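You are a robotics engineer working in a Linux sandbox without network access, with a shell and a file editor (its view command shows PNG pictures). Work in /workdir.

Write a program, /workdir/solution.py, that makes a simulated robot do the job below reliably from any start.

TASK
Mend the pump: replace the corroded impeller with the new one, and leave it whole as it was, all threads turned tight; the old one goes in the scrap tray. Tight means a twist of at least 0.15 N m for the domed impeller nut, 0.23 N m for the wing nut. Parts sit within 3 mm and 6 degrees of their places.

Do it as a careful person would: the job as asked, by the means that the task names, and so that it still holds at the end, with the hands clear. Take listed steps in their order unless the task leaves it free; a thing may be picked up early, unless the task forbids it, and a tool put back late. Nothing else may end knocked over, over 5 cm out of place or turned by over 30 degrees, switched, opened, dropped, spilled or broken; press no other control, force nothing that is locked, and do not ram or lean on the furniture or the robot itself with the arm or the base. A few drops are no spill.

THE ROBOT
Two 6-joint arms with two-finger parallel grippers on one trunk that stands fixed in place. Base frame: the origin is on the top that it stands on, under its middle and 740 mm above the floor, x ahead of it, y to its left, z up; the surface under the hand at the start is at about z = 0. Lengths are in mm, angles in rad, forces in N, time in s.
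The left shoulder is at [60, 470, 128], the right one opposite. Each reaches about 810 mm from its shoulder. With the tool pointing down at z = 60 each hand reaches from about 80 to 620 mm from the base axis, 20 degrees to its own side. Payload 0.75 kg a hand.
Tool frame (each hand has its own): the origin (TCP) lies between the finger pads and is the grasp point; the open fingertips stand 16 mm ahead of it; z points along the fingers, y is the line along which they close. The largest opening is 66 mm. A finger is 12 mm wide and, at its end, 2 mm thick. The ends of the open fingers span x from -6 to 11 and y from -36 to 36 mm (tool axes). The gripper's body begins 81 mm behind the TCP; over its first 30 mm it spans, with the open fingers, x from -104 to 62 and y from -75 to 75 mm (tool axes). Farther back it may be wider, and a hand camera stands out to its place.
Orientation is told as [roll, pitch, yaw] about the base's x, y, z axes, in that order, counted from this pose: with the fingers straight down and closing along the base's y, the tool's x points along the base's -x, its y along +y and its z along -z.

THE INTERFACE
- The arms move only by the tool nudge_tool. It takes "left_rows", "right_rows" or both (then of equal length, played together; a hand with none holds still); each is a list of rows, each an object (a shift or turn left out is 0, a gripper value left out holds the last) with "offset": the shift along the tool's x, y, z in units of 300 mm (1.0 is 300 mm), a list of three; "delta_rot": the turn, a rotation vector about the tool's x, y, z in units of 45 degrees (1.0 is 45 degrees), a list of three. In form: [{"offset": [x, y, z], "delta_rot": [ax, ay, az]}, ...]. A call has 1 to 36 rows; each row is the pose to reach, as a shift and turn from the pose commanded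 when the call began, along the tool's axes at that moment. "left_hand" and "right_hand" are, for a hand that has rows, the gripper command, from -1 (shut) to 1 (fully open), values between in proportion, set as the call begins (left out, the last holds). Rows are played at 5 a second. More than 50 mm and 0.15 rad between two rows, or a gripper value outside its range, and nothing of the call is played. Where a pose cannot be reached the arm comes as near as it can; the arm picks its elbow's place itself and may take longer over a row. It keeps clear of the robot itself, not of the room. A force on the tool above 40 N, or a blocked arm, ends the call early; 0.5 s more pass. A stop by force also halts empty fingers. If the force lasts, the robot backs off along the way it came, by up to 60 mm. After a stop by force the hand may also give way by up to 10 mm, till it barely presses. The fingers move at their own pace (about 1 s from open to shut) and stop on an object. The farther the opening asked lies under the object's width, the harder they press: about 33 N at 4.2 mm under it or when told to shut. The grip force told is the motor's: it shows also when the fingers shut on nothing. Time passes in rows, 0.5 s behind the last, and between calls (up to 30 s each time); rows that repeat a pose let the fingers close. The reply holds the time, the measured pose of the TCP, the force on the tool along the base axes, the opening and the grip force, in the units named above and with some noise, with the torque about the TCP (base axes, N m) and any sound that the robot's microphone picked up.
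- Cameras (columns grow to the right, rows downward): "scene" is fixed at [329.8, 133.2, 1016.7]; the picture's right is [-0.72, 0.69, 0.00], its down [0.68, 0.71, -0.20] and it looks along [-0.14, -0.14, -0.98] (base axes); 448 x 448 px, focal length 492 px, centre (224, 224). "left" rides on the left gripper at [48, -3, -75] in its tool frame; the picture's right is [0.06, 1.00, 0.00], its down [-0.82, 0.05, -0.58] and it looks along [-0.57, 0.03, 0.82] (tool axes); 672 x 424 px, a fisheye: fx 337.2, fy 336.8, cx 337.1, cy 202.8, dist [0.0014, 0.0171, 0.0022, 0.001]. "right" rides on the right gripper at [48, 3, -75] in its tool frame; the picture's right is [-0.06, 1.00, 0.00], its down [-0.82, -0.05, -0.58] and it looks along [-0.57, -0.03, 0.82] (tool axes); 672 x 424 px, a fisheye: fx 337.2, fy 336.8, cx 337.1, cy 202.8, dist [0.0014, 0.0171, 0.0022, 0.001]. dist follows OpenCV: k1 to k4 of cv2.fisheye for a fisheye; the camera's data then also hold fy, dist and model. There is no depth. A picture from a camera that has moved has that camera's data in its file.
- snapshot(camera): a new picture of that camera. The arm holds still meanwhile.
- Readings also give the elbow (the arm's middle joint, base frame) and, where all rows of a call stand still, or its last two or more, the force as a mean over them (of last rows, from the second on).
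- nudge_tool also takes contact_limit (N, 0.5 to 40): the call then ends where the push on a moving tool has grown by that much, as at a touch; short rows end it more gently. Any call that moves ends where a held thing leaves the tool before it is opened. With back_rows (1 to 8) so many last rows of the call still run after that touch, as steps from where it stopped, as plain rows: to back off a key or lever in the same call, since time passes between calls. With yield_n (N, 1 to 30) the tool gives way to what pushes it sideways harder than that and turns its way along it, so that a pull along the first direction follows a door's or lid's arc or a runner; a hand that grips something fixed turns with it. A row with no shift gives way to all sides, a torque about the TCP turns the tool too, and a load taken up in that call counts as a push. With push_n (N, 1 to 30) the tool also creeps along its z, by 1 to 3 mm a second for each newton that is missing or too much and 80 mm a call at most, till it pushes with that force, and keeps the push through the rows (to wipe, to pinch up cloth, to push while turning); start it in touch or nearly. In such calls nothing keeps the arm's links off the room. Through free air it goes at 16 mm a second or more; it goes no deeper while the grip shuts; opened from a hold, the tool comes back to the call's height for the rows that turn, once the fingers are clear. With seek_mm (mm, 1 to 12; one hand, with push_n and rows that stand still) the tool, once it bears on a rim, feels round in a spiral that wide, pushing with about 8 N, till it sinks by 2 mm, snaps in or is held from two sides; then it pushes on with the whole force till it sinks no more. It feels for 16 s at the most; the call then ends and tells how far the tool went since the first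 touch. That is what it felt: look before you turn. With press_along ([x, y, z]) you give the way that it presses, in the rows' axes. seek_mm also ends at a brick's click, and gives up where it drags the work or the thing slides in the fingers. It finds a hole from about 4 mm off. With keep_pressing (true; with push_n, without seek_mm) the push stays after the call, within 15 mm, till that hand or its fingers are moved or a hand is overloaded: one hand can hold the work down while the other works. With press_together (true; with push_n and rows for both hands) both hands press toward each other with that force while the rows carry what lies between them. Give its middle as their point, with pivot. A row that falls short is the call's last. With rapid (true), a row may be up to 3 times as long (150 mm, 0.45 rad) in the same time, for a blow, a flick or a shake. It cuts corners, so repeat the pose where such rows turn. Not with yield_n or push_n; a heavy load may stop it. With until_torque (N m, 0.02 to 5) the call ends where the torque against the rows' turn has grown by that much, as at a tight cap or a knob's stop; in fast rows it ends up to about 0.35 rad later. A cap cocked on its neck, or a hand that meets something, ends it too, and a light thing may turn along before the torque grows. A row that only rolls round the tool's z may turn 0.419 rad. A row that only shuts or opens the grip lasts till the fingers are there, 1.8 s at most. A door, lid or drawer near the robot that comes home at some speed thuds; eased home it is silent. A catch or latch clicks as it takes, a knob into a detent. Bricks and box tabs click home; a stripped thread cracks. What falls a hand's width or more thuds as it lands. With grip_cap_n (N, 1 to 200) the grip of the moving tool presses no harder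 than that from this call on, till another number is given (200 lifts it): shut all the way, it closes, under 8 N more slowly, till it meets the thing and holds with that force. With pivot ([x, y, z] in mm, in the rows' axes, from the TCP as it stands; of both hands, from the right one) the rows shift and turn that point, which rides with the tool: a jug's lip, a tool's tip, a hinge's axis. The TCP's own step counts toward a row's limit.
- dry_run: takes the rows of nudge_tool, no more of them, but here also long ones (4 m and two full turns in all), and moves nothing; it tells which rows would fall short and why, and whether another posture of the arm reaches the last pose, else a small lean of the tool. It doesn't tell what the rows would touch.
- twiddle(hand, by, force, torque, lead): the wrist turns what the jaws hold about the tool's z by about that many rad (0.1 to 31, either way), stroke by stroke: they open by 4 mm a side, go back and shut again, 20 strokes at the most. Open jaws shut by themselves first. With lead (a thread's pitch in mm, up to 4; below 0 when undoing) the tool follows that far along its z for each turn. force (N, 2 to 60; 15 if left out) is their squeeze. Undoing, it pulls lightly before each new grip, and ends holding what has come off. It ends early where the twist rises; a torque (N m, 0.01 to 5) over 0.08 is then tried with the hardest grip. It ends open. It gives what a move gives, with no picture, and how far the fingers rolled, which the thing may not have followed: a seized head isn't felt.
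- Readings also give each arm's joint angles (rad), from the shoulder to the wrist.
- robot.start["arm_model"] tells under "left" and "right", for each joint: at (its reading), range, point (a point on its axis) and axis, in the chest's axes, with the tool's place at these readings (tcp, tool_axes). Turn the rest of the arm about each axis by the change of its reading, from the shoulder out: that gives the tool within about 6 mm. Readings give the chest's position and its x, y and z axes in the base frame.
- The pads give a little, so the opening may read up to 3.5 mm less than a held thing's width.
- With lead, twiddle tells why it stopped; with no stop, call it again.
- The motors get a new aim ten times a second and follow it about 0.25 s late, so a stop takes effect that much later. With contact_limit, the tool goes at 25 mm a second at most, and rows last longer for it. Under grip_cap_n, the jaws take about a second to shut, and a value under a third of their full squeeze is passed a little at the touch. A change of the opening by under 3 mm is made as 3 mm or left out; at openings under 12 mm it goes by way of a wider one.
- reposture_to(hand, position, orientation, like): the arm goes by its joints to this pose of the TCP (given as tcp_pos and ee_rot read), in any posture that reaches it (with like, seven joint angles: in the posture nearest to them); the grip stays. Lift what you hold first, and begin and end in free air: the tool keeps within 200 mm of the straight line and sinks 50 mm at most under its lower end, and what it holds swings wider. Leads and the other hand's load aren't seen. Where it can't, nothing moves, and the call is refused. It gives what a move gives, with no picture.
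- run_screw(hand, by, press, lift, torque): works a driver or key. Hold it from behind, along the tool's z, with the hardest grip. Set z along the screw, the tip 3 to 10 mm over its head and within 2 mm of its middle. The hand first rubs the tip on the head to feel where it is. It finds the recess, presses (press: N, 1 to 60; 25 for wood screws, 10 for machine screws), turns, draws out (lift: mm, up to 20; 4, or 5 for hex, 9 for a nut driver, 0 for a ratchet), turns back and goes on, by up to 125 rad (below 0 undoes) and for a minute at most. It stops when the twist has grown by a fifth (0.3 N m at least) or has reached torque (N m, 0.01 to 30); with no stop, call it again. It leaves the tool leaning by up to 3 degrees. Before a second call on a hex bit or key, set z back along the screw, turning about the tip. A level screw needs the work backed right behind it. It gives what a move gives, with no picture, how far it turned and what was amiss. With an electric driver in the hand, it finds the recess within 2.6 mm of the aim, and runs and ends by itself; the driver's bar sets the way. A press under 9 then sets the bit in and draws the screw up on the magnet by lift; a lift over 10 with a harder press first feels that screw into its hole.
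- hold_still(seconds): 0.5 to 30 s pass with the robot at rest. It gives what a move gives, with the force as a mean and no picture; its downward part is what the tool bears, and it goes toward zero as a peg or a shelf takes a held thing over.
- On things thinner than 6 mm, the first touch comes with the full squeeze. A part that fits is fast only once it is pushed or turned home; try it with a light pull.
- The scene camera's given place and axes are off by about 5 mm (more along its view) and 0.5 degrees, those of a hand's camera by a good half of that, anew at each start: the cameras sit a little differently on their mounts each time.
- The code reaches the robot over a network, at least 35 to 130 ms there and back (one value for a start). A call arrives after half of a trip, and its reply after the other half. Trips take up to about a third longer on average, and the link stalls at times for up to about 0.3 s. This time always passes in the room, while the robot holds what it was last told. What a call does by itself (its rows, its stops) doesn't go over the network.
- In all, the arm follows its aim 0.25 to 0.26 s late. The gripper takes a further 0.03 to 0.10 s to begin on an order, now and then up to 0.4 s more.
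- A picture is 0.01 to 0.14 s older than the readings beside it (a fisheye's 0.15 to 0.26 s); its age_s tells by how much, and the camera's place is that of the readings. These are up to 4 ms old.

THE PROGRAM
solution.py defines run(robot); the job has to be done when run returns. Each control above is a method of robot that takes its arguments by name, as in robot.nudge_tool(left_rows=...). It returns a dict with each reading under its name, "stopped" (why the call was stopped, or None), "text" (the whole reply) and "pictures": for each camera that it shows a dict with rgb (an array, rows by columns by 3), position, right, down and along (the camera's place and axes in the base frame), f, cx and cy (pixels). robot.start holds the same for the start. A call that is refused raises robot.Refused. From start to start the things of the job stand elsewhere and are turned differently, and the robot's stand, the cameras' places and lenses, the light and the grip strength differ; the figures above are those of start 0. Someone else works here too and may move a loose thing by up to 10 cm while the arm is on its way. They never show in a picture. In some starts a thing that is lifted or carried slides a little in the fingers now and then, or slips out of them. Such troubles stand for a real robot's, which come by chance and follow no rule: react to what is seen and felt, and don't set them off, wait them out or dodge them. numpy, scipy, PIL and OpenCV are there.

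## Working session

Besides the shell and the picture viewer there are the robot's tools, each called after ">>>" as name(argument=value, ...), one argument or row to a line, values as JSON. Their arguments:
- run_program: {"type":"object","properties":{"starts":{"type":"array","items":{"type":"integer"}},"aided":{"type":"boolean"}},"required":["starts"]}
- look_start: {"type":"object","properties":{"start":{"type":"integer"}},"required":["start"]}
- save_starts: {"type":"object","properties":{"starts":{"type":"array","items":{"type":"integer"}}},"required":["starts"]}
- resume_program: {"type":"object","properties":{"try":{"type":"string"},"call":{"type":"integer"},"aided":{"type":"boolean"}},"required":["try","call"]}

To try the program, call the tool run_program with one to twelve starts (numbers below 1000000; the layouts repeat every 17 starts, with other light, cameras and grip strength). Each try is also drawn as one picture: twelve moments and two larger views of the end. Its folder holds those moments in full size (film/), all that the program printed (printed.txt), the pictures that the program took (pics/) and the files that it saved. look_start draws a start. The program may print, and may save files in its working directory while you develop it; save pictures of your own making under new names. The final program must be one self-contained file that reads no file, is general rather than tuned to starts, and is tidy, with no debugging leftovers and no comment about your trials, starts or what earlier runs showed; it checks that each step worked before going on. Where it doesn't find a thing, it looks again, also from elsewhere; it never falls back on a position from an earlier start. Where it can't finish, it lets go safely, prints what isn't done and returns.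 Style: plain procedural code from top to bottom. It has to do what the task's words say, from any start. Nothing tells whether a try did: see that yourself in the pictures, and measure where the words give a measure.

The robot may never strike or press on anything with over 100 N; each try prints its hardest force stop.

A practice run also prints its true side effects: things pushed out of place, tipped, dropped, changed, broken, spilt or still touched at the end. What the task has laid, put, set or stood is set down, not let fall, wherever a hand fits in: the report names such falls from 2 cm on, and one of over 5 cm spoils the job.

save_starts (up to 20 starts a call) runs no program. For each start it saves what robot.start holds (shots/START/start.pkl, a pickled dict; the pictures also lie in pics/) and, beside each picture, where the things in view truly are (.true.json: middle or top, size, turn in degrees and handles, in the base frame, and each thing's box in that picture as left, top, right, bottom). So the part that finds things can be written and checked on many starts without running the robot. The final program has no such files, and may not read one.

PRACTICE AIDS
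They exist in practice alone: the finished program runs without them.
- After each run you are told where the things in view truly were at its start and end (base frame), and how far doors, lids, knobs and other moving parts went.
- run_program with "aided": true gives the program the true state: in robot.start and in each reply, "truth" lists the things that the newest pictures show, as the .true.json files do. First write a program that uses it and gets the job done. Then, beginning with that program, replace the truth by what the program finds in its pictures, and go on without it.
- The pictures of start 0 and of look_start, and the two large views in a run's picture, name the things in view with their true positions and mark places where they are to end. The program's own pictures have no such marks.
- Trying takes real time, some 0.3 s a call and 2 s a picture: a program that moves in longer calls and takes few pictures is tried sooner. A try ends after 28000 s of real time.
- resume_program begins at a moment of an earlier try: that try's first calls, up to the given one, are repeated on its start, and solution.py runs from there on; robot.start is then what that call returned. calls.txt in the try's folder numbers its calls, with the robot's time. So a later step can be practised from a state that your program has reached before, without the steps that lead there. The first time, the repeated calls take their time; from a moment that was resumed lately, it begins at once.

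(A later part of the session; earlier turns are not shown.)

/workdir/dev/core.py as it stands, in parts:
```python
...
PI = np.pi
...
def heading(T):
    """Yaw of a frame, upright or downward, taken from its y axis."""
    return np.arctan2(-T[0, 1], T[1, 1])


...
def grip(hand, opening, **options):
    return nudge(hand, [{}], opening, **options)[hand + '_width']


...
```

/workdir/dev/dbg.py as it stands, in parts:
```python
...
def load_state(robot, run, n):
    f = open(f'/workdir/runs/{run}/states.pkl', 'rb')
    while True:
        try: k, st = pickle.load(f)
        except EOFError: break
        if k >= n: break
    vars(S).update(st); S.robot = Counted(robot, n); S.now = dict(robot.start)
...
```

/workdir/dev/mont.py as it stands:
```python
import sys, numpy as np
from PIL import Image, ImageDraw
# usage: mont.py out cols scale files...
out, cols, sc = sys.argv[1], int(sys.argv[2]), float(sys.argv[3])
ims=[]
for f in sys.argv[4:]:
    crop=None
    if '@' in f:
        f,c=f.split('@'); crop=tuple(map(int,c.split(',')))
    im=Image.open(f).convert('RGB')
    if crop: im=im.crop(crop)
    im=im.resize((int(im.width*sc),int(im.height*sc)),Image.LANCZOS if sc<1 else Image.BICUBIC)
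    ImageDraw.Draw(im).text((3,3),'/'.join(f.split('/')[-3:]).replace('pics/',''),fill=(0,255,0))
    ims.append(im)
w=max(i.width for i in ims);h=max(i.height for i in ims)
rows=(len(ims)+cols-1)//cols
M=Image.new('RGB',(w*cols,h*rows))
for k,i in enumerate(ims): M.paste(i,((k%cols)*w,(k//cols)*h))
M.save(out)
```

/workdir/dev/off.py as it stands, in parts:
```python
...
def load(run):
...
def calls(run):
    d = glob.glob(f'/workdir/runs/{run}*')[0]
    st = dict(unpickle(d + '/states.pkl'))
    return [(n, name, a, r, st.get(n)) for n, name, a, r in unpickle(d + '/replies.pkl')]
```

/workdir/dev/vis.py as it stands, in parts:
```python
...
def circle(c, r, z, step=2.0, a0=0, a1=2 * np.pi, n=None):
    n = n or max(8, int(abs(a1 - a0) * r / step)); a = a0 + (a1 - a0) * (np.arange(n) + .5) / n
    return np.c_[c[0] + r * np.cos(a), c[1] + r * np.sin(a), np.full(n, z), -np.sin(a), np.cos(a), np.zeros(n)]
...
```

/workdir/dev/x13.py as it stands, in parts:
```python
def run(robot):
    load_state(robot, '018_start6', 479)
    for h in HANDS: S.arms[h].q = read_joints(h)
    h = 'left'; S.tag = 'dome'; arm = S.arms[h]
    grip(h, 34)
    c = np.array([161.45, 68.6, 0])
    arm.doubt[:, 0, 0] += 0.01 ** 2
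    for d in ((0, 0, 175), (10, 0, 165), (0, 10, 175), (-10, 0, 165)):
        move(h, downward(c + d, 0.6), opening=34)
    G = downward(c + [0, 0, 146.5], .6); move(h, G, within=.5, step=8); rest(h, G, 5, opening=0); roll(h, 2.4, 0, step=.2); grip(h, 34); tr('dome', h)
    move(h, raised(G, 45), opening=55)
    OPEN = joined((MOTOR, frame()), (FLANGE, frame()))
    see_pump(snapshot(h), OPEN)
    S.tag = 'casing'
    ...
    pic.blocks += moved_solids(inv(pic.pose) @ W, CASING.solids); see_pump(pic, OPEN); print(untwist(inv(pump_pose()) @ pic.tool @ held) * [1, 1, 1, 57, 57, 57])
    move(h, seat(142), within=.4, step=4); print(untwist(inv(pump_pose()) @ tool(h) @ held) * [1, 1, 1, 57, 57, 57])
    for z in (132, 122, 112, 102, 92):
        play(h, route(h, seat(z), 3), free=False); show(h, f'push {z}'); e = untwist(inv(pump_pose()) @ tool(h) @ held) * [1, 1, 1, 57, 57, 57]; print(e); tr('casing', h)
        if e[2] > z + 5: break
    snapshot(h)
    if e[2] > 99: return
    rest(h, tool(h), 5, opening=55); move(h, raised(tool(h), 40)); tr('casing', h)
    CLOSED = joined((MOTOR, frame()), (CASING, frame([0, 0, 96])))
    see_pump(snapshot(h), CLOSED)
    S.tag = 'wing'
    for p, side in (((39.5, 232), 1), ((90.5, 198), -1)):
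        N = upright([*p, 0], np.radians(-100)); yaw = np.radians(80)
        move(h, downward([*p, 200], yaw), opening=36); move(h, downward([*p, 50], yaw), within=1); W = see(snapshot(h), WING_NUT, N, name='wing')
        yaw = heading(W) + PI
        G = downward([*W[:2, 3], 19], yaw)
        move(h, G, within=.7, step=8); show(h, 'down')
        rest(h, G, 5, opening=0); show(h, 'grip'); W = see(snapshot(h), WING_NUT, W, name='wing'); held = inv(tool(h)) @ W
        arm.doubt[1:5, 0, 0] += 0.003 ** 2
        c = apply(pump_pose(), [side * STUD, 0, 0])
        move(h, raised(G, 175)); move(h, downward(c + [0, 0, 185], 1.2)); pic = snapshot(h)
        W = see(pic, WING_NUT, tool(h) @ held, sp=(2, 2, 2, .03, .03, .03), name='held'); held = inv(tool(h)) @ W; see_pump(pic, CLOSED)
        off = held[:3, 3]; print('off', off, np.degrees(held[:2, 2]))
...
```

```bash
cd /workdir; cut -c1-170 runs/021_start6/printed.txt | sed "s/'wing nut', //g" | grep -v "\[st[3-9]\]" | head -150
```

```text
   truth [('domed impeller nut', [160.0, 70.0, 136.0], -5.0, 0)]
pump fit 0.68 382 [ 0.67 -0.26  0.51 -0.01 -0.04  0.22]
   saw casing 0.68 237 [189.11 270.21  -0.2 ] [-90.35   0.07] in tool [ 7.88 -0.16 87.41] [-0.12 -0.37]
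   saw casing 0.68 244 [188.89 270.91  -0.86] [-90.29   0.17] in tool [ 0.58  0.05 73.16] [0.31 0.09]
509[down] t 898.5 p [189.25 270.94  50.93] tilt [0.06 0.08] yaw -0.2 q6 1.07 F [-1.2, 1.0, 0.0] T [-0.04, 0.01, -0.02] w 54.7 g 0.1 
510[grip] t 900.1 p [189.35 270.84  50.83] tilt [0.06 0.08] yaw -0.2 q6 1.07 F [0.9, -1.9, 0.7] T [0.23, -0.01, 0.0] w 35.3 g 32.3 
   saw casing 0.67 231 [188.94 270.79  -0.51] [-90.31   0.26] in tool [ 0.59  0.28 51.5 ] [-0.1  -0.25]
512[up] t 902.0 p [187.15 270.05 111.72] tilt [-0.17 -0.08] yaw -0.7 q6 1.06 F [0.2, -0.8, -3.2] T [0.01, -0.02, 0.01] w 35.3 g 32.2 
513[up] t 903.8 p [187.53 264.79 223.63] tilt [-0.14 -0.04] yaw -1.0 q6 1.07 F [0.3, 0.7, -4.0] T [0.01, 0.02, 0.0] w 35.3 g 31.9 
   saw held 0.61 231 [187.1  264.77 172.06] [-91.3    0.49] in tool [ 0.55  0.32 51.55] [-0.12 -0.46]
   truth [('blue pump casing', [194.0, 267.0, 201.0], -91.0, 0)]
   saw held 0.63 231 [160.87  69.05 169.2 ] [-90.59   0.21] in tool [ 0.57  0.24 51.5 ] [-0.2  -0.28]
pump fit 0.65 59 [-0.02  1.37  0.33  0.01  0.05 -0.01]
   truth [('blue pump casing', [170.0, 71.0, 198.0], -90.0, 0)]
525[over] t 915.0 p [161.    69.11 200.47] tilt [ 0.21 -0.2 ] yaw -0.6 q6 1.39 F [0.1, 1.2, -2.0] T [0.02, 0.0, -0.01] w 35.3 g 31.6 
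   saw held 0.62 231 [160.29  69.05 148.98] [-90.81   0.14] in tool [ 0.65  0.23 51.45] [-0.3  -0.24]
   truth [('blue pump casing', [170.0, 70.0, 177.0], -90.0, 0)]
pump fit 0.61 57 [-0.35  0.29  0.19 -0.07  0.    0.02]
[ -0.16  -1.16 148.94  -0.16   0.09  -0.14]
[  0.12  -0.28 142.47   0.16  -0.07   0.28]
533[push 132] t 922.4 p [162.2   69.54 183.29] tilt [ 0.28 -0.37] yaw -0.3 q6 1.39 F [0.0, -0.8, -1.4] T [0.04, 0.02, 0.03] w 35.3 g 31.5 
[ -0.56   0.37 131.8   -0.05  -0.1    0.19]
   truth [('blue pump casing', [172.0, 71.0, 160.0], -90.0, 0)]
535[push 122] t 923.8 p [161.8   69.78 174.71] tilt [ 0.42 -0.59] yaw -0.5 q6 1.39 F [-0.3, -1.4, -1.5] T [0.0, 0.0, -0.02] w 35.3 g 32.3 
[ -0.6    0.1  123.22   0.09  -0.32   0.03]
   truth [('blue pump casing', [172.0, 71.0, 152.0], -90.0, 1)]
537[push 112] t 925.3 p [161.93  69.82 164.84] tilt [ 0.57 -0.87] yaw -0.5 q6 1.39 F [0.3, -0.5, -2.5] T [0.04, 0.03, 0.03] w 35.3 g 32.0 
[ -0.39   0.36 113.35   0.24  -0.6   -0.  ]
   truth [('blue pump casing', [172.0, 71.0, 142.0], -90.0, 1)]
539[push 102] t 926.8 p [161.45  70.06 155.98] tilt [ 0.71 -1.15] yaw -0.6 q6 1.39 F [0.7, -2.1, -1.7] T [-0.03, 0.0, 0.01] w 35.3 g 31.5 
[ -0.38   0.   104.49   0.39  -0.87  -0.05]
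   truth [('blue pump casing', [171.0, 71.0, 133.0], -90.0, 1)]
541[push 92] t 928.4 p [161.81  69.86 149.13] tilt [ 0.51 -1.28] yaw -0.7 q6 1.39 F [0.5, -1.5, 3.6] T [0.29, 0.01, -0.03] w 35.3 g 31.5 
[-0.06  0.19 97.64  0.19 -1.01 -0.17]
   truth [('blue pump casing', [172.0, 71.0, 126.0], -90.0, 1)]
   truth [('blue pump casing', [172.0, 71.0, 125.0], -90.0, 0)]
pump fit 0.67 305 [-0.37  0.06 -0.05 -0.49 -0.16 -0.08]
Traceback (most recent call last):
  File "solution.py", line 776, in run
    move(h, downward([*p, 200], yaw), opening=36); move(h, downward([*p, 50], yaw), within=1); W = see(snapshot(h), WING_NUT, N, name='wing')
    ~~~~^^^^^^^^^^^^^^^^^^^^^^^^^^^^^^^^^^^^^^^^^
  File "solution.py", line 535, in move
    raise Failed(f'the {hand} arm cannot reach {goal[:3, 3].round()}')
<run_path>.Failed: the left arm cannot reach [ 40. 232. 200.]
```

```bash
cd /workdir; tail -2 runs/021_start6/calls.txt; python - <<'E'
s=open('dev/x13.py').read()
i=s.index("    grip(h, 34)\n"); j=s.index("    CLOSED =")
s=s[:i]+s[j:]
s=s.replace("load_state(robot, '018_start6', 479)","load_state(robot, '021_start6', 546)").replace("yaw = np.radians(80)","yaw = np.radians(-100)").replace("yaw = heading(W) + PI","yaw = heading(W)")
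open('dev/x14.py','w').write(s)
E
cat dev/core.py dev/dbg.py dev/xlib.py dev/x14.py > solution.py; python - <<'E'
import sys; sys.path.insert(0,'/workdir/dev')
from off import *
print([(n,name) for n,name,a,r,st in calls('021')][-3:])
E
```

```text
546 931.6 s snapshot
547 931.7 s snapshot
[(545, 'nudge_tool'), (546, 'snapshot'), (547, 'snapshot')]
```

>>> resume_program(
  try="021_start6",
  call=547,
  aided=true,
)

```text
start 6: the program ran to its end; ended at 1221 s after 193 calls; force stops 0; side effects: none; picture: runs/022_start6/film.png
truly, at the start (base frame, mm): new impeller middle [174.0, -48.0, 10.0], turned 167.0 degrees; blue pump casing middle [172.0, 70.0, 125.0], turned -90.0 degrees; domed impeller nut middle [160.0, 70.0, 136.0], turned -90.0 degrees; wing nut middle [160.0, 128.0, 138.0], turned -90.0 degrees; wing nut middle [160.0, 12.0, 138.0], turned -90.0 degrees; scrap top [111.0, -201.0, 4.0], turned -68.0 degrees; pump leaflet middle [416.0, 44.0, 133.0], turned -89.0 degrees; twenty tooth gear middle [400.0, 350.0, 10.0], turned -82.0 degrees; scrap tray middle [111.0, -201.0, 16.0], turned -68.0 degrees
truly, at the end (base frame, mm): blue pump casing middle [172.0, 71.0, 125.0], turned -90.0 degrees; domed impeller nut middle [160.0, 70.0, 136.0], turned -5.0 degrees; wing nut middle [160.0, 12.0, 138.0], turned 38.0 degrees; wing nut middle [160.0, 128.0, 138.0], turned 44.0 degrees; corroded impeller middle [-66.0, 249.0, 10.0], turned -90.0 degrees; scrap top [111.0, -201.0, 4.0], turned -68.0 degrees; pump leaflet middle [416.0, 44.0, 133.0], turned -89.0 degrees; scrap tray middle [111.0, -201.0, 16.0], turned -68.0 degrees; twenty tooth gear middle [400.0, 350.0, 10.0], turned -82.0 degrees
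t 1208.2 p [163.17 125.43 146.77] tilt [ 0.01 -0.36] yaw -113.6 q6 -0.62 F [-0.2, -1.4, 1.8] T [0.11, 0.19, 0.09] w 15.8 g 32.0 
   truth [('wing nut', [160.0, 12.0, 138.0], 38.0, 0), ('wing nut', [160.0, 128.0, 138.0], 78.0, 0)]
718[turn5] t 1209.2 p [163.17 125.32 146.76] tilt [-0.04 -0.28] yaw -120.4 q6 -0.74 F [0.0, 1.3, 0.7] T [0.03, 0.16, 0.14] w 15.8 g 31.7 
   truth [('wing nut', [160.0, 12.0, 138.0], 38.0, 0), ('wing nut', [160.0, 128.0, 138.0], 71.0, 0)]
720[turn6] t 1210.3 p [163.17 125.33 146.76] tilt [ 0.   -0.32] yaw -127.3 q6 -0.86 F [-1.5, 0.9, 0.0] T [-0.02, 0.07, 0.24] w 15.8 g 32.1 
   truth [('wing nut', [160.0, 12.0, 138.0], 38.0, 0), ('wing nut', [160.0, 128.0, 138.0], 64.0, 0)]
722[turn7] t 1211.5 p [163.18 125.32 146.78] tilt [-0.02 -0.42] yaw -134.1 q6 -0.98 F [-0.1, -1.3, 1.1] T [0.1, 0.11, 0.19] w 15.8 g 31.7 
   truth [('wing nut', [160.0, 12.0, 138.0], 38.0, 0), ('wing nut', [160.0, 128.0, 138.0], 64.0, 0)]
724[turn8] t 1212.6 p [163.17 125.32 146.77] tilt [-0.03 -0.33] yaw -141.1 q6 -1.10 F [-1.2, -0.3, 0.8] T [-0.01, 0.09, 0.18] w 15.8 g 31.7 
   truth [('wing nut', [160.0, 12.0, 138.0], 38.0, 0), ('wing nut', [160.0, 128.0, 138.0], 63.0, 0)]
726[turn9] t 1213.6 p [163.57 125.52 146.75] tilt [ 0.02 -0.24] yaw -147.6 q6 -1.22 F [-1.3, 0.6, 2.4] T [0.08, 0.12, 0.26] w 15.5 g 32.4 
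   truth [('wing nut', [160.0, 12.0, 138.0], 38.0, 0), ('wing nut', [160.0, 128.0, 138.0], 63.0, 0)]
728[turn10] t 1214.8 p [163.8  125.41 146.77] tilt [-0.09 -0.34] yaw -154.4 q6 -1.34 F [-1.3, 0.3, -0.5] T [0.06, 0.12, 0.35] w 15.5 g 32.1 
   truth [('wing nut', [160.0, 12.0, 138.0], 38.0, 0), ('wing nut', [160.0, 128.0, 138.0], 57.0, 0)]
730[turn11] t 1215.8 p [163.69 125.42 146.78] tilt [-0.  -0.4] yaw -161.1 q6 -1.45 F [-1.6, -0.6, 1.9] T [0.1, 0.04, 0.47] w 15.5 g 32.1 
   truth [('wing nut', [160.0, 12.0, 138.0], 38.0, 0), ('wing nut', [160.0, 128.0, 138.0], 51.0, 0)]
732[turn12] t 1216.9 p [163.29 125.42 146.79] tilt [-0.09 -0.41] yaw -168.0 q6 -1.57 F [-2.7, 0.6, 3.0] T [-0.05, -0.09, 0.54] w 16.2 g 32.0 
   truth [('wing nut', [160.0, 12.0, 138.0], 38.0, 0), ('wing nut', [160.0, 128.0, 138.0], 48.0, 0)]
734[turn13] t 1217.9 p [162.68 125.62 146.68] tilt [-0.19 -0.29] yaw -174.5 q6 -1.69 F [-3.0, 3.2, 3.9] T [-0.14, -0.14, 0.59] w 16.9 g 32.0 
   truth [('wing nut', [160.0, 12.0, 138.0], 38.0, 0), ('wing nut', [160.0, 128.0, 138.0], 44.0, 0)]
   truth [('wing nut', [160.0, 12.0, 138.0], 38.0, 0), ('wing nut', [160.0, 128.0, 138.0], 44.0, 0)]
```

```bash
cd /workdir; cut -c1-170 runs/022_start6/printed.txt | sed "s/'wing nut', //g" | grep -v "\[st[4-9]\]" | head -150
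```

```text
pump fit 0.66 305 [-0.23  0.25  0.07 -0.48 -0.04 -0.06]
   saw wing 0.6 190 [ 39.71 232.6   -0.41] [-99.75   0.23] in tool [ 0.43  0.12 50.05] [0.28 0.26]
558[down] t 947.4 p [ 40.8  231.47  17.89] tilt [ 0.23 -0.67] yaw -100.5 q6 -0.02 F [0.1, -0.8, 0.0] T [0.03, 0.01, 0.0] w 36.4 g 0.1 
559[grip] t 949.0 p [ 40.62 234.09  17.98] tilt [0.29 0.15] yaw -100.1 q6 -0.01 F [0.2, -0.5, 0.3] T [-0.02, 0.01, -0.02] w 15.8 g 31.8 
   saw wing 0.65 146 [ 40.48 233.9   -0.36] [-100.23    0.42] in tool [-0.06  0.1  18.33] [0.16 0.76]
   saw held 0.6 146 [159.98  10.23 159.46] [68.55  1.92] in tool [ 0.19  0.2  17.6 ] [0.19 0.89]
pump fit 0.59 226 [ 0.21  0.04  0.93 -0.08  0.14 -0.07]
off [ 0.29  0.1  17.53] [0.06 0.84]
   saw held 0.66 145 [161.48   8.66 148.96] [69.62  0.59] in tool [ 0.41  0.08 17.39] [-0.07  0.57]
pump fit 0.61 212 [ 0.29 -0.04  0.85 -0.11  0.15 -0.15]
574[over] t 969.0 p [161.47  10.88 158.43] tilt [0.51 0.25] yaw 68.3 q6 2.63 F [0.0, -1.3, -0.1] T [0.0, -0.03, 0.0] w 15.8 g 32.1 
[ 57.25   0.24 140.9 ]
575[push] t 970.4 p [160.88  10.09 152.13] tilt [ 0.39 -0.3 ] yaw 68.7 q6 2.63 F [-0.6, 1.2, 9.7] T [0.17, 0.13, -0.07] w 15.8 g 32.2 
[ 58.22  -0.37 134.6 ]
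   truth [([160.0, 12.0, 145.0], 69.0, 0), ([87.0, 198.0, 11.0], -100.0, 0)]
577[st1] t 974.2 p [161.12   9.67 151.32] tilt [-0.09 -0.56] yaw -110.2 q6 -0.49 F [-1.7, 1.0, 7.9] T [0.05, 0.06, 0.02] w 15.8 g 32.2 
[ 58.23   0.12 133.78]
578[pull 0.1] t 975.8 p [161.12   9.57 151.38] tilt [-0.18 -0.3 ] yaw -110.6 q6 -0.50 F [-0.7, 0.1, -15.6] T [-0.09, 0.02, 0.0] w 15.8 g 31.9 
581[grip] t 981.8 p [161.12   9.86 151.58] tilt [-0.1  -0.27] yaw 69.3 q6 2.64 F [0.9, 0.1, -0.1] T [-0.06, 0.05, 0.06] w 15.8 g 32.5 
582[st2] t 984.1 p [161.01   9.78 151.07] tilt [-0.11 -0.26] yaw -110.4 q6 -0.50 F [0.2, 0.7, -0.5] T [-0.04, 0.16, 0.07] w 15.8 g 31.6 
584[grip] t 989.5 p [161.01   9.67 151.45] tilt [-0.04 -0.18] yaw 68.6 q6 2.63 F [-0.5, 0.4, -0.3] T [-0.04, 0.02, 0.01] w 15.8 g 32.5 
585[st3] t 991.9 p [161.     9.98 151.14] tilt [-0.07 -0.09] yaw -110.3 q6 -0.49 F [-0.1, -0.2, 0.4] T [-0.02, 0.15, 0.05] w 15.8 g 31.6 
587[grip] t 997.2 p [160.79   9.18 151.35] tilt [ 0.07 -0.21] yaw 68.6 q6 2.63 F [0.4, -1.3, 0.0] T [0.02, -0.07, -0.02] w 15.8 g 32.4 
590[grip] t 1004.9 p [161.11   9.67 151.06] tilt [-0.09 -0.16] yaw 68.6 q6 2.63 F [0.1, -0.2, 0.2] T [0.0, 0.01, 0.0] w 15.8 g 31.9 
593[grip] t 1012.7 p [161.21   9.97 150.74] tilt [-0.06 -0.05] yaw 68.7 q6 2.63 F [-0.9, 1.3, -0.7] T [-0.04, -0.01, -0.01] w 15.8 g 31.6 
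596[grip] t 1020.4 p [160.28   8.09 150.09] tilt [ 0.1  -0.52] yaw 68.5 q6 2.63 F [0.8, -1.5, 1.4] T [0.02, 0.02, 0.0] w 15.8 g 31.9 
599[grip] t 1028.2 p [160.91   9.67 149.76] tilt [-0.1  -0.16] yaw 68.8 q6 2.63 F [0.0, -0.1, 0.3] T [0.01, 0.03, -0.01] w 15.8 g 32.1 
602[grip] t 1035.9 p [160.49   8.39 148.98] tilt [ 0.11 -0.46] yaw 68.5 q6 2.63 F [-0.3, -1.1, 0.5] T [0.06, 0.06, -0.01] w 15.8 g 32.0 
605[grip] t 1043.7 p [161.32   9.87 148.34] tilt [-0.1  -0.04] yaw 68.5 q6 2.63 F [-0.1, 0.7, -0.1] T [0.07, 0.09, -0.03] w 15.8 g 32.2 
606[st10] t 1046.1 p [161.22   9.68 147.85] tilt [-0.13 -0.13] yaw -110.5 q6 -0.50 F [-1.3, 1.7, 1.0] T [-0.06, 0.09, 0.07] w 15.8 g 31.7 
608[grip] t 1051.5 p [160.4    8.59 147.99] tilt [ 0.   -0.42] yaw 68.7 q6 2.63 F [0.6, -2.3, 0.8] T [0.07, 0.1, -0.01] w 15.8 g 32.4 
609[st11] t 1053.9 p [161.53  11.28 147.11] tilt [-0.17  0.18] yaw -110.2 q6 -0.49 F [-0.3, 2.2, 1.5] T [0.12, 0.18, 0.09] w 15.8 g 32.3 
611[grip] t 1059.2 p [161.12   9.67 147.46] tilt [-0.09 -0.16] yaw 68.6 q6 2.63 F [0.5, 0.1, 0.3] T [0.08, 0.08, -0.04] w 15.8 g 32.5 
612[st12] t 1061.2 p [161.11   9.78 146.96] tilt [-0.12 -0.17] yaw -79.4 q6 0.05 F [0.2, -0.2, 0.4] T [-0.01, 0.2, 0.08] w 15.8 g 32.3 
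   truth [([160.0, 12.0, 138.0], 109.0, 0), ([87.0, 198.0, 11.0], -100.0, 0)]
614[turn0] t 1062.3 p [161.11   9.78 146.96] tilt [-0.1 -0.2] yaw -86.5 q6 -0.08 F [0.4, 0.1, 1.0] T [-0.02, 0.16, 0.1] w 15.8 g 31.5 
   truth [([160.0, 12.0, 138.0], 102.0, 0), ([87.0, 198.0, 11.0], -100.0, 0)]
616[turn1] t 1063.4 p [161.12   9.78 146.96] tilt [-0.17 -0.14] yaw -93.3 q6 -0.20 F [-0.2, 1.5, 1.1] T [-0.04, 0.19, 0.06] w 15.8 g 32.4 
   truth [([160.0, 12.0, 138.0], 95.0, 0), ([87.0, 198.0, 11.0], -100.0, 0)]
618[turn2] t 1064.5 p [161.22   9.78 146.97] tilt [-0.16 -0.21] yaw -100.4 q6 -0.32 F [0.0, 0.0, 3.2] T [0.07, 0.2, 0.1] w 15.8 g 32.5 
   truth [([160.0, 12.0, 138.0], 88.0, 0), ([87.0, 198.0, 11.0], -100.0, 0)]
620[turn3] t 1065.5 p [161.22   9.78 146.96] tilt [-0.14 -0.18] yaw -107.0 q6 -0.44 F [0.4, -0.3, 0.8] T [0.1, 0.19, 0.07] w 15.8 g 32.2 
   truth [([160.0, 12.0, 138.0], 82.0, 0), ([87.0, 198.0, 11.0], -100.0, 0)]
622[turn4] t 1066.6 p [161.11   9.79 146.96] tilt [-0.09 -0.2 ] yaw -114.2 q6 -0.56 F [0.1, 1.5, 1.3] T [0.0, 0.11, 0.07] w 15.8 g 32.1 
   truth [([160.0, 12.0, 138.0], 75.0, 0), ([87.0, 198.0, 11.0], -100.0, 0)]
624[turn5] t 1067.6 p [161.12   9.79 146.95] tilt [-0.14 -0.13] yaw -120.5 q6 -0.67 F [-0.1, 2.2, -0.3] T [0.0, 0.13, 0.11] w 15.8 g 32.4 
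   truth [([160.0, 12.0, 138.0], 68.0, 0), ([87.0, 198.0, 11.0], -100.0, 0)]
626[turn6] t 1068.7 p [161.12   9.69 146.95] tilt [-0.15 -0.15] yaw -127.3 q6 -0.79 F [-0.7, 0.9, -0.1] T [0.08, 0.1, 0.19] w 15.8 g 31.9 
   truth [([160.0, 12.0, 138.0], 61.0, 0), ([87.0, 198.0, 11.0], -100.0, 0)]
628[turn7] t 1069.7 p [160.92   9.39 146.97] tilt [-0.15 -0.28] yaw -134.5 q6 -0.92 F [-1.2, -0.8, 1.3] T [0.12, 0.11, 0.16] w 15.8 g 31.9 
   truth [([160.0, 12.0, 138.0], 60.0, 0), ([87.0, 198.0, 11.0], -100.0, 0)]
630[turn8] t 1070.7 p [160.21   9.   146.79] tilt [-0.18 -0.35] yaw -141.2 q6 -1.03 F [-1.3, -0.7, 1.0] T [0.06, 0.04, 0.16] w 15.8 g 31.6 
   truth [([160.0, 12.0, 138.0], 59.0, 0), ([87.0, 198.0, 11.0], -100.0, 0)]
632[turn9] t 1071.9 p [160.4    9.31 146.86] tilt [-0.   -0.27] yaw -148.2 q6 -1.15 F [-0.7, -0.4, 0.8] T [0.13, 0.07, 0.17] w 15.8 g 32.7 
   truth [([160.0, 12.0, 138.0], 59.0, 0), ([87.0, 198.0, 11.0], -100.0, 0)]
634[turn10] t 1072.9 p [160.19   9.31 146.86] tilt [ 0.01 -0.3 ] yaw -154.9 q6 -1.27 F [-1.7, 0.6, 1.6] T [0.06, 0.05, 0.23] w 15.8 g 32.3 
   truth [([160.0, 12.0, 138.0], 59.0, 0), ([87.0, 198.0, 11.0], -100.0, 0)]
636[turn11] t 1074.0 p [159.79   9.31 146.76] tilt [-0.09 -0.24] yaw -161.7 q6 -1.39 F [-2.1, 0.6, 0.3] T [-0.05, 0.01, 0.28] w 15.8 g 32.3 
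   truth [([160.0, 12.0, 138.0], 55.0, 0), ([87.0, 198.0, 11.0], -100.0, 0)]
638[turn12] t 1075.0 p [159.38   9.32 146.65] tilt [-0.09 -0.18] yaw -168.6 q6 -1.51 F [-2.1, 1.2, 1.4] T [-0.1, 0.0, 0.37] w 15.8 g 32.1 
   truth [([160.0, 12.0, 138.0], 50.0, 0), ([87.0, 198.0, 11.0], -100.0, 0)]
640[turn13] t 1076.1 p [159.29   9.52 146.65] tilt [-0.15 -0.16] yaw -175.3 q6 -1.63 F [-1.8, 3.2, 0.0] T [-0.22, 0.05, 0.52] w 16.2 g 32.5 
   truth [([160.0, 12.0, 138.0], 44.0, 0), ([87.0, 198.0, 11.0], -100.0, 0)]
642[turn14] t 1077.1 p [159.18   9.72 146.63] tilt [-0.08 -0.08] yaw 178.2 q6 -1.74 F [-1.6, 3.6, 0.2] T [-0.22, 0.06, 0.66] w 16.2 g 32.4 
   truth [([160.0, 12.0, 138.0], 38.0, 0), ([87.0, 198.0, 11.0], -100.0, 0)]
   truth [([160.0, 12.0, 138.0], 38.0, 0), ([87.0, 198.0, 11.0], -100.0, 0)]
   saw wing 0.57 189 [ 90.32 196.8    0.5 ] [-101.32    0.06] in tool [-0.6  -0.32 50.36] [-0.09  0.05]
653[down] t 1089.9 p [ 90.32 196.96  18.16] tilt [ 0.03 -0.44] yaw -101.1 q6 -0.23 F [0.5, -0.2, 0.8] T [0.05, -0.01, 0.04] w 36.0 g 0.0 
654[grip] t 1091.5 p [ 89.96 199.45  18.57] tilt [-0.1   0.26] yaw -101.4 q6 -0.23 F [-0.4, 0.9, 0.3] T [-0.02, -0.03, 0.01] w 15.5 g 31.4 
   saw wing 0.64 151 [ 89.35 198.47   0.54] [-99.58   0.09] in tool [-0.86  0.06 18.09] [0.26 0.02]
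   saw held 0.62 151 [163.55 126.85 164.39] [70.21  1.64] in tool [-0.78  0.15 17.55] [0.79 0.01]
pump fit 0.73 126 [-0.49  0.6  -0.19 -0.06 -0.19 -0.04]
off [-0.79 -0.31 17.68] [0.72 0.01]
   saw held 0.56 158 [162.14 126.03 147.54] [70.41  1.77] in tool [-0.52  0.28 17.08] [ 1.27 -1.12]
pump fit 0.73 121 [-0.28  0.29  0.24  0.01 -0.15  0.04]
668[over] t 1110.6 p [162.8  124.98 158.44] tilt [-0.18  0.01] yaw 68.6 q6 2.56 F [-1.3, 2.4, -1.9] T [-0.02, -0.04, 0.04] w 15.5 g 32.4 
[-57.95   0.01 140.75]
669[push] t 1112.0 p [163.13 124.81 152.38] tilt [ 0.16 -0.44] yaw 68.8 q6 2.56 F [-0.1, 1.9, 12.0] T [0.17, 0.11, -0.06] w 15.5 g 32.3 
[-57.65   0.44 134.7 ]
   truth [([160.0, 12.0, 138.0], 38.0, 0), ([160.0, 128.0, 145.0], 70.0, 0)]
671[st1] t 1115.9 p [163.64 126.32 151.66] tilt [ 0.23 -0.37] yaw -109.8 q6 -0.56 F [0.2, 3.3, 11.0] T [0.02, 0.18, 0.04] w 15.5 g 31.4 
[-57.9   -0.16 133.98]
672[pull 0.0] t 1117.3 p [163.65 126.31 151.66] tilt [ 0.15 -0.36] yaw -110.5 q6 -0.57 F [1.3, -1.8, -14.8] T [-0.06, 0.06, 0.0] w 15.5 g 32.5 
675[grip] t 1123.2 p [163.67 126.39 151.78] tilt [ 0.11 -0.35] yaw 69.4 q6 2.57 F [0.1, 0.5, 0.2] T [-0.03, 0.03, 0.05] w 15.8 g 32.4 
676[st2] t 1125.6 p [163.05 124.51 151.32] tilt [ 0.   -0.61] yaw -110.1 q6 -0.56 F [0.2, -2.2, -0.7] T [-0.1, 0.14, 0.09] w 15.8 g 32.0 
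678[grip] t 1131.3 p [163.25 125.3  151.48] tilt [ 0.08 -0.35] yaw 68.7 q6 2.56 F [-0.5, -1.1, -0.2] T [0.03, -0.01, -0.06] w 15.8 g 31.9 
679[st3] t 1133.7 p [163.35 125.51 150.97] tilt [-0.01 -0.31] yaw -110.5 q6 -0.57 F [0.4, 0.7, 0.0] T [-0.02, 0.13, 0.05] w 15.8 g 32.1 
681[grip] t 1139.0 p [163.45 125.7  151.14] tilt [ 0.07 -0.17] yaw 68.7 q6 2.56 F [0.0, -0.5, -0.4] T [-0.04, 0.02, 0.01] w 15.8 g 32.2 
684[grip] t 1146.7 p [163.44 125.71 150.73] tilt [ 0.09 -0.12] yaw 68.6 q6 2.56 F [-0.1, 0.4, 0.5] T [-0.06, 0.05, 0.05] w 15.8 g 32.4 
687[grip] t 1154.3 p [163.25 125.11 150.25] tilt [ 0.06 -0.23] yaw 68.6 q6 2.56 F [-0.8, -1.2, 0.8] T [0.02, 0.03, -0.01] w 15.8 g 31.9 
690[grip] t 1162.0 p [163.34 125.71 149.93] tilt [ 0.09 -0.12] yaw 68.6 q6 2.56 F [0.3, -0.1, 1.5] T [0.02, -0.01, -0.02] w 15.8 g 33.0 
693[grip] t 1169.8 p [162.96 124.61 149.5 ] tilt [-0.01 -0.44] yaw 68.7 q6 2.56 F [-0.1, -2.0, 0.4] T [-0.01, -0.03, -0.03] w 15.8 g 32.3 
696[grip] t 1177.5 p [163.17 125.3  148.98] tilt [-0.08 -0.3 ] yaw 68.7 q6 2.56 F [1.1, 0.1, 0.6] T [0.02, 0.01, -0.04] w 15.8 g 32.3 
699[grip] t 1185.2 p [162.99 124.5  148.52] tilt [-0.15 -0.52] yaw 69.0 q6 2.56 F [-0.9, -1.3, 2.3] T [0.1, 0.16, 0.03] w 15.8 g 31.9 
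700[st10] t 1187.6 p [163.69 126.2  147.95] tilt [-0.15 -0.15] yaw -110.1 q6 -0.57 F [0.5, 0.0, 0.4] T [0.04, 0.17, 0.05] w 15.8 g 31.6 
702[grip] t 1193.1 p [163.2  124.79 147.91] tilt [-0.24 -0.43] yaw 68.9 q6 2.56 F [1.1, 0.0, 1.3] T [0.09, 0.03, -0.02] w 15.8 g 31.7 
703[st11] t 1195.4 p [163.4  125.8  147.47] tilt [-0.25 -0.24] yaw -109.8 q6 -0.56 F [-0.2, -0.6, -1.0] T [0.1, 0.18, 0.05] w 15.8 g 32.5 
705[grip] t 1200.8 p [163.07 125.02 147.27] tilt [ 0.02 -0.33] yaw 68.9 q6 2.56 F [-0.8, 0.3, 0.8] T [0.02, 0.09, -0.02] w 15.8 g 32.2 
706[st12] t 1202.8 p [163.06 125.33 146.86] tilt [ 0.03 -0.3 ] yaw -79.3 q6 -0.02 F [-0.4, 1.1, 2.1] T [0.0, 0.18, 0.07] w 15.8 g 31.8 
   truth [([160.0, 12.0, 138.0], 38.0, 0), ([160.0, 128.0, 138.0], 112.0, 0)]
708[turn0] t 1203.8 p [163.07 125.32 146.86] tilt [-0.08 -0.27] yaw -86.2 q6 -0.15 F [-0.5, 0.8, 1.7] T [0.0, 0.2, 0.06] w 15.8 g 32.2 
   truth [([160.0, 12.0, 138.0], 38.0, 0), ([160.0, 128.0, 138.0], 105.0, 0)]
710[turn1] t 1204.9 p [163.05 125.33 146.85] tilt [ 0.03 -0.24] yaw -93.3 q6 -0.27 F [-0.1, -0.4, -0.6] T [-0.05, 0.18, 0.07] w 15.8 g 31.2 
   truth [([160.0, 12.0, 138.0], 38.0, 0), ([160.0, 128.0, 138.0], 98.0, 0)]
712[turn2] t 1205.9 p [163.16 125.33 146.76] tilt [ 0.03 -0.3 ] yaw -100.0 q6 -0.39 F [-0.3, -0.7, 0.0] T [0.05, 0.19, 0.05] w 15.8 g 32.0 
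   truth [([160.0, 12.0, 138.0], 38.0, 0), ([160.0, 128.0, 138.0], 91.0, 0)]
714[turn3] t 1207.2 p [163.17 125.43 146.77] tilt [ 0.04 -0.38] yaw -106.9 q6 -0.51 F [-0.4, -0.4, 1.1] T [-0.03, 0.06, 0.09] w 15.8 g 32.2 
   truth [([160.0, 12.0, 138.0], 38.0, 0), ([160.0, 128.0, 138.0], 85.0, 0)]
716[turn4] t 1208.2 p [163.17 125.43 146.77] tilt [ 0.01 -0.36] yaw -113.6 q6 -0.62 F [-0.2, -1.4, 1.8] T [0.11, 0.19, 0.09] w 15.8 g 32.0 
   truth [([160.0, 12.0, 138.0], 38.0, 0), ([160.0, 128.0, 138.0], 78.0, 0)]
718[turn5] t 1209.2 p [163.17 125.32 146.76] tilt [-0.04 -0.28] yaw -120.4 q6 -0.74 F [0.0, 1.3, 0.7] T [0.03, 0.16, 0.14] w 15.8 g 31.7 
   truth [([160.0, 12.0, 138.0], 38.0, 0), ([160.0, 128.0, 138.0], 71.0, 0)]
720[turn6] t 1210.3 p [163.17 125.33 146.76] tilt [ 0.   -0.32] yaw -127.3 q6 -0.86 F [-1.5, 0.9, 0.0] T [-0.02, 0.07, 0.24] w 15.8 g 32.1 
   truth [([160.0, 12.0, 138.0], 38.0, 0), ([160.0, 128.0, 138.0], 64.0, 0)]
722[turn7] t 1211.5 p [163.18 125.32 146.78] tilt [-0.02 -0.42] yaw -134.1 q6 -0.98 F [-0.1, -1.3, 1.1] T [0.1, 0.11, 0.19] w 15.8 g 31.7 
   truth [([160.0, 12.0, 138.0], 38.0, 0), ([160.0, 128.0, 138.0], 64.0, 0)]
724[turn8] t 1212.6 p [163.17 125.32 146.77] tilt [-0.03 -0.33] yaw -141.1 q6 -1.10 F [-1.2, -0.3, 0.8] T [-0.01, 0.09, 0.18] w 15.8 g 31.7 
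   truth [([160.0, 12.0, 138.0], 38.0, 0), ([160.0, 128.0, 138.0], 63.0, 0)]
726[turn9] t 1213.6 p [163.57 125.52 146.75] tilt [ 0.02 -0.24] yaw -147.6 q6 -1.22 F [-1.3, 0.6, 2.4] T [0.08, 0.12, 0.26] w 15.5 g 32.4 
   truth [([160.0, 12.0, 138.0], 38.0, 0), ([160.0, 128.0, 138.0], 63.0, 0)]
728[turn10] t 1214.8 p [163.8  125.41 146.77] tilt [-0.09 -0.34] yaw -154.4 q6 -1.34 F [-1.3, 0.3, -0.5] T [0.06, 0.12, 0.35] w 15.5 g 32.1 
   truth [([160.0, 12.0, 138.0], 38.0, 0), ([160.0, 128.0, 138.0], 57.0, 0)]
730[turn11] t 1215.8 p [163.69 125.42 146.78] tilt [-0.  -0.4] yaw -161.1 q6 -1.45 F [-1.6, -0.6, 1.9] T [0.1, 0.04, 0.47] w 15.5 g 32.1 
   truth [([160.0, 12.0, 138.0], 38.0, 0), ([160.0, 128.0, 138.0], 51.0, 0)]
732[turn12] t 1216.9 p [163.29 125.42 146.79] tilt [-0.09 -0.41] yaw -168.0 q6 -1.57 F [-2.7, 0.6, 3.0] T [-0.05, -0.09, 0.54] w 16.2 g 32.0 
   truth [([160.0, 12.0, 138.0], 38.0, 0), ([160.0, 128.0, 138.0], 48.0, 0)]
734[turn13] t 1217.9 p [162.68 125.62 146.68] tilt [-0.19 -0.29] yaw -174.5 q6 -1.69 F [-3.0, 3.2, 3.9] T [-0.14, -0.14, 0.59] w 16.9 g 32.0 
   truth [([160.0, 12.0, 138.0], 38.0, 0), ([160.0, 128.0, 138.0], 44.0, 0)]
   truth [([160.0, 12.0, 138.0], 38.0, 0), ([160.0, 128.0, 138.0], 44.0, 0)]
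```

```bash
cd /workdir
cat > /tmp/lay.py <<'E'
import json,glob,numpy as np,cv2,pickle
ims=[]
for k in range(17):
    things={}
    for f in glob.glob(f'/workdir/shots/{k}/pics/*.true.json'):
        d=json.load(open(f)); 
        for t in (d if isinstance(d,list) else d.get('things',d)):
            things[t['name']+str(t.get('centre',t.get('top')))]=t
    if k==0: print(list(things.values())[0])
    im=np.full((440,380,3),255,np.uint8)
    px=lambda p:(int(190-p[1]*.36),int(250-p[0]*.36))
    for s in (470,-470):
        cv2.circle(im,px((60,s)),int(575*.36),(200,200,200),1); cv2.circle(im,px((60,s)),4,(0,0,0),-1)
    cv2.circle(im,px((0,0)),int(45*.36),(0,0,0),1)
    out=[]
    for t in things.values():
        c=t.get('centre'); 
        if c is None or 'nut' in t['name']: continue
        sz=t.get('size'); a=np.radians(t['yaw']); R=np.array([[np.cos(a),-np.sin(a)],[np.sin(a),np.cos(a)]])
        P=[px(np.array(c[:2])+R@(np.array(s)*sz[:2]/2)) for s in ((1,1),(1,-1),(-1,-1),(-1,1))]
        col={'casing':(255,0,0),'tray':(0,0,255),'new':(0,160,200),'leaf':(120,120,120)}; col=([v for n,v in col.items() if n in t['name']]+[(0,150,0)])[0]
        cv2.polylines(im,[np.array(P)],True,col,1)
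        out.append(f"{t['name'][-12:]} {c[0]:.0f},{c[1]:.0f}/{t['yaw']:.0f}")
    print(k,' | '.join(sorted(out)))
    cv2.putText(im,str(k),(5,20),0,.7,(0,0,0),2); cv2.rectangle(im,(0,0),(379,439),(0,0,0),1); ims.append(im)
ims.append(np.zeros_like(ims[0]))
cv2.imwrite('/tmp/m.png',np.vstack([np.hstack(ims[i:i+6]) for i in (0,6,12)]))
E
python /tmp/lay.py; python dev/mont.py /tmp/m2.png 6 0.75 $(for k in $(seq 0 16); do ls shots/$k/pics/*scene.png; done)
```

```text
{'name': 'new impeller', 'centre': [273.0, -111.0, 10.0], 'size': [56.0, 56.0, 20.0], 'yaw': -17.0, 'tilt': 0, 'foot_top_z': [0.0, 20.0], 'box': [137, 9, 196, 68]}
0  pump casing 128,-70/90 | ded impeller 140,-70/90 | new impeller 273,-111/-17 | scrap tray 191,166/168
1  pump casing 172,70/-90 | ded impeller 160,70/-90 | new impeller 209,-68/82 | pump leaflet 464,76/-100 | scrap tray 262,-269/-115 | y tooth gear 400,350/-82
2  pump casing 128,-20/90 | ded impeller 140,-20/90 | new impeller 239,283/107 | scrap tray 67,224/106
3  pump casing 171,70/-90 | ded impeller 160,70/-90 | new impeller 39,-188/55 | pump leaflet 447,-51/-79 | scrap tray 220,-208/-98 | y tooth gear 400,350/-82
4  pump casing 171,70/-90 | ded impeller 160,70/-90 | new impeller 221,-57/-38 | pump leaflet 449,-28/-95 | scrap tray 205,-252/-71 | y tooth gear 400,350/-82
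5  pump casing 172,70/-90 | ded impeller 160,70/-90 | new impeller 19,-229/-128 | pump leaflet 458,11/-89 | scrap tray 261,-236/-94 | y tooth gear 400,350/-82
6  pump casing 172,70/-90 | new impeller 174,-48/167 | pump leaflet 416,44/-89 | scrap tray 111,-201/-68 | y tooth gear 400,350/-82
7  pump casing 172,70/-90 | ded impeller 160,70/-90 | new impeller 123,-147/71 | pump leaflet 394,83/-84 | scrap tray 308,-256/-70 | y tooth gear 400,350/-82
8  pump casing 172,70/-90 | ded impeller 160,70/-90 | new impeller 190,-77/130 | pump leaflet 405,79/-109 | scrap tray 104,-259/108 | y tooth gear 400,350/-82
9  pump casing 128,-70/90 | new impeller 295,-5/155 | scrap tray 112,166/59
10  pump casing 172,70/-90 | ded impeller 160,70/-90 | new impeller 119,232/122 | pump leaflet 460,41/-86 | y tooth gear 400,350/-82
11  pump casing 128,-20/90 | ded impeller 140,-20/90 | new impeller 279,10/-32 | scrap tray 170,187/66
12  pump casing 128,-20/90 | ded impeller 140,-20/90 | new impeller 282,258/14 | scrap tray 115,173/130
13  pump casing 172,70/-90 | ded impeller 160,70/-90 | new impeller 174,224/54 | pump leaflet 430,74/-106 | scrap tray 167,-306/-62 | y tooth gear 400,350/-82
14  pump casing 172,-30/-90 | new impeller 77,-154/-30 | scrap tray 138,-304/-110 | y tooth gear 400,250/-82
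15  pump casing 172,70/-90 | new impeller 197,-77/7 | pump leaflet 410,-13/-80 | scrap tray 50,-182/-29 | y tooth gear 400,350/-82
16  pump casing 78,-70/90 | new impeller 162,134/163 | scrap tray 11,268/83
```

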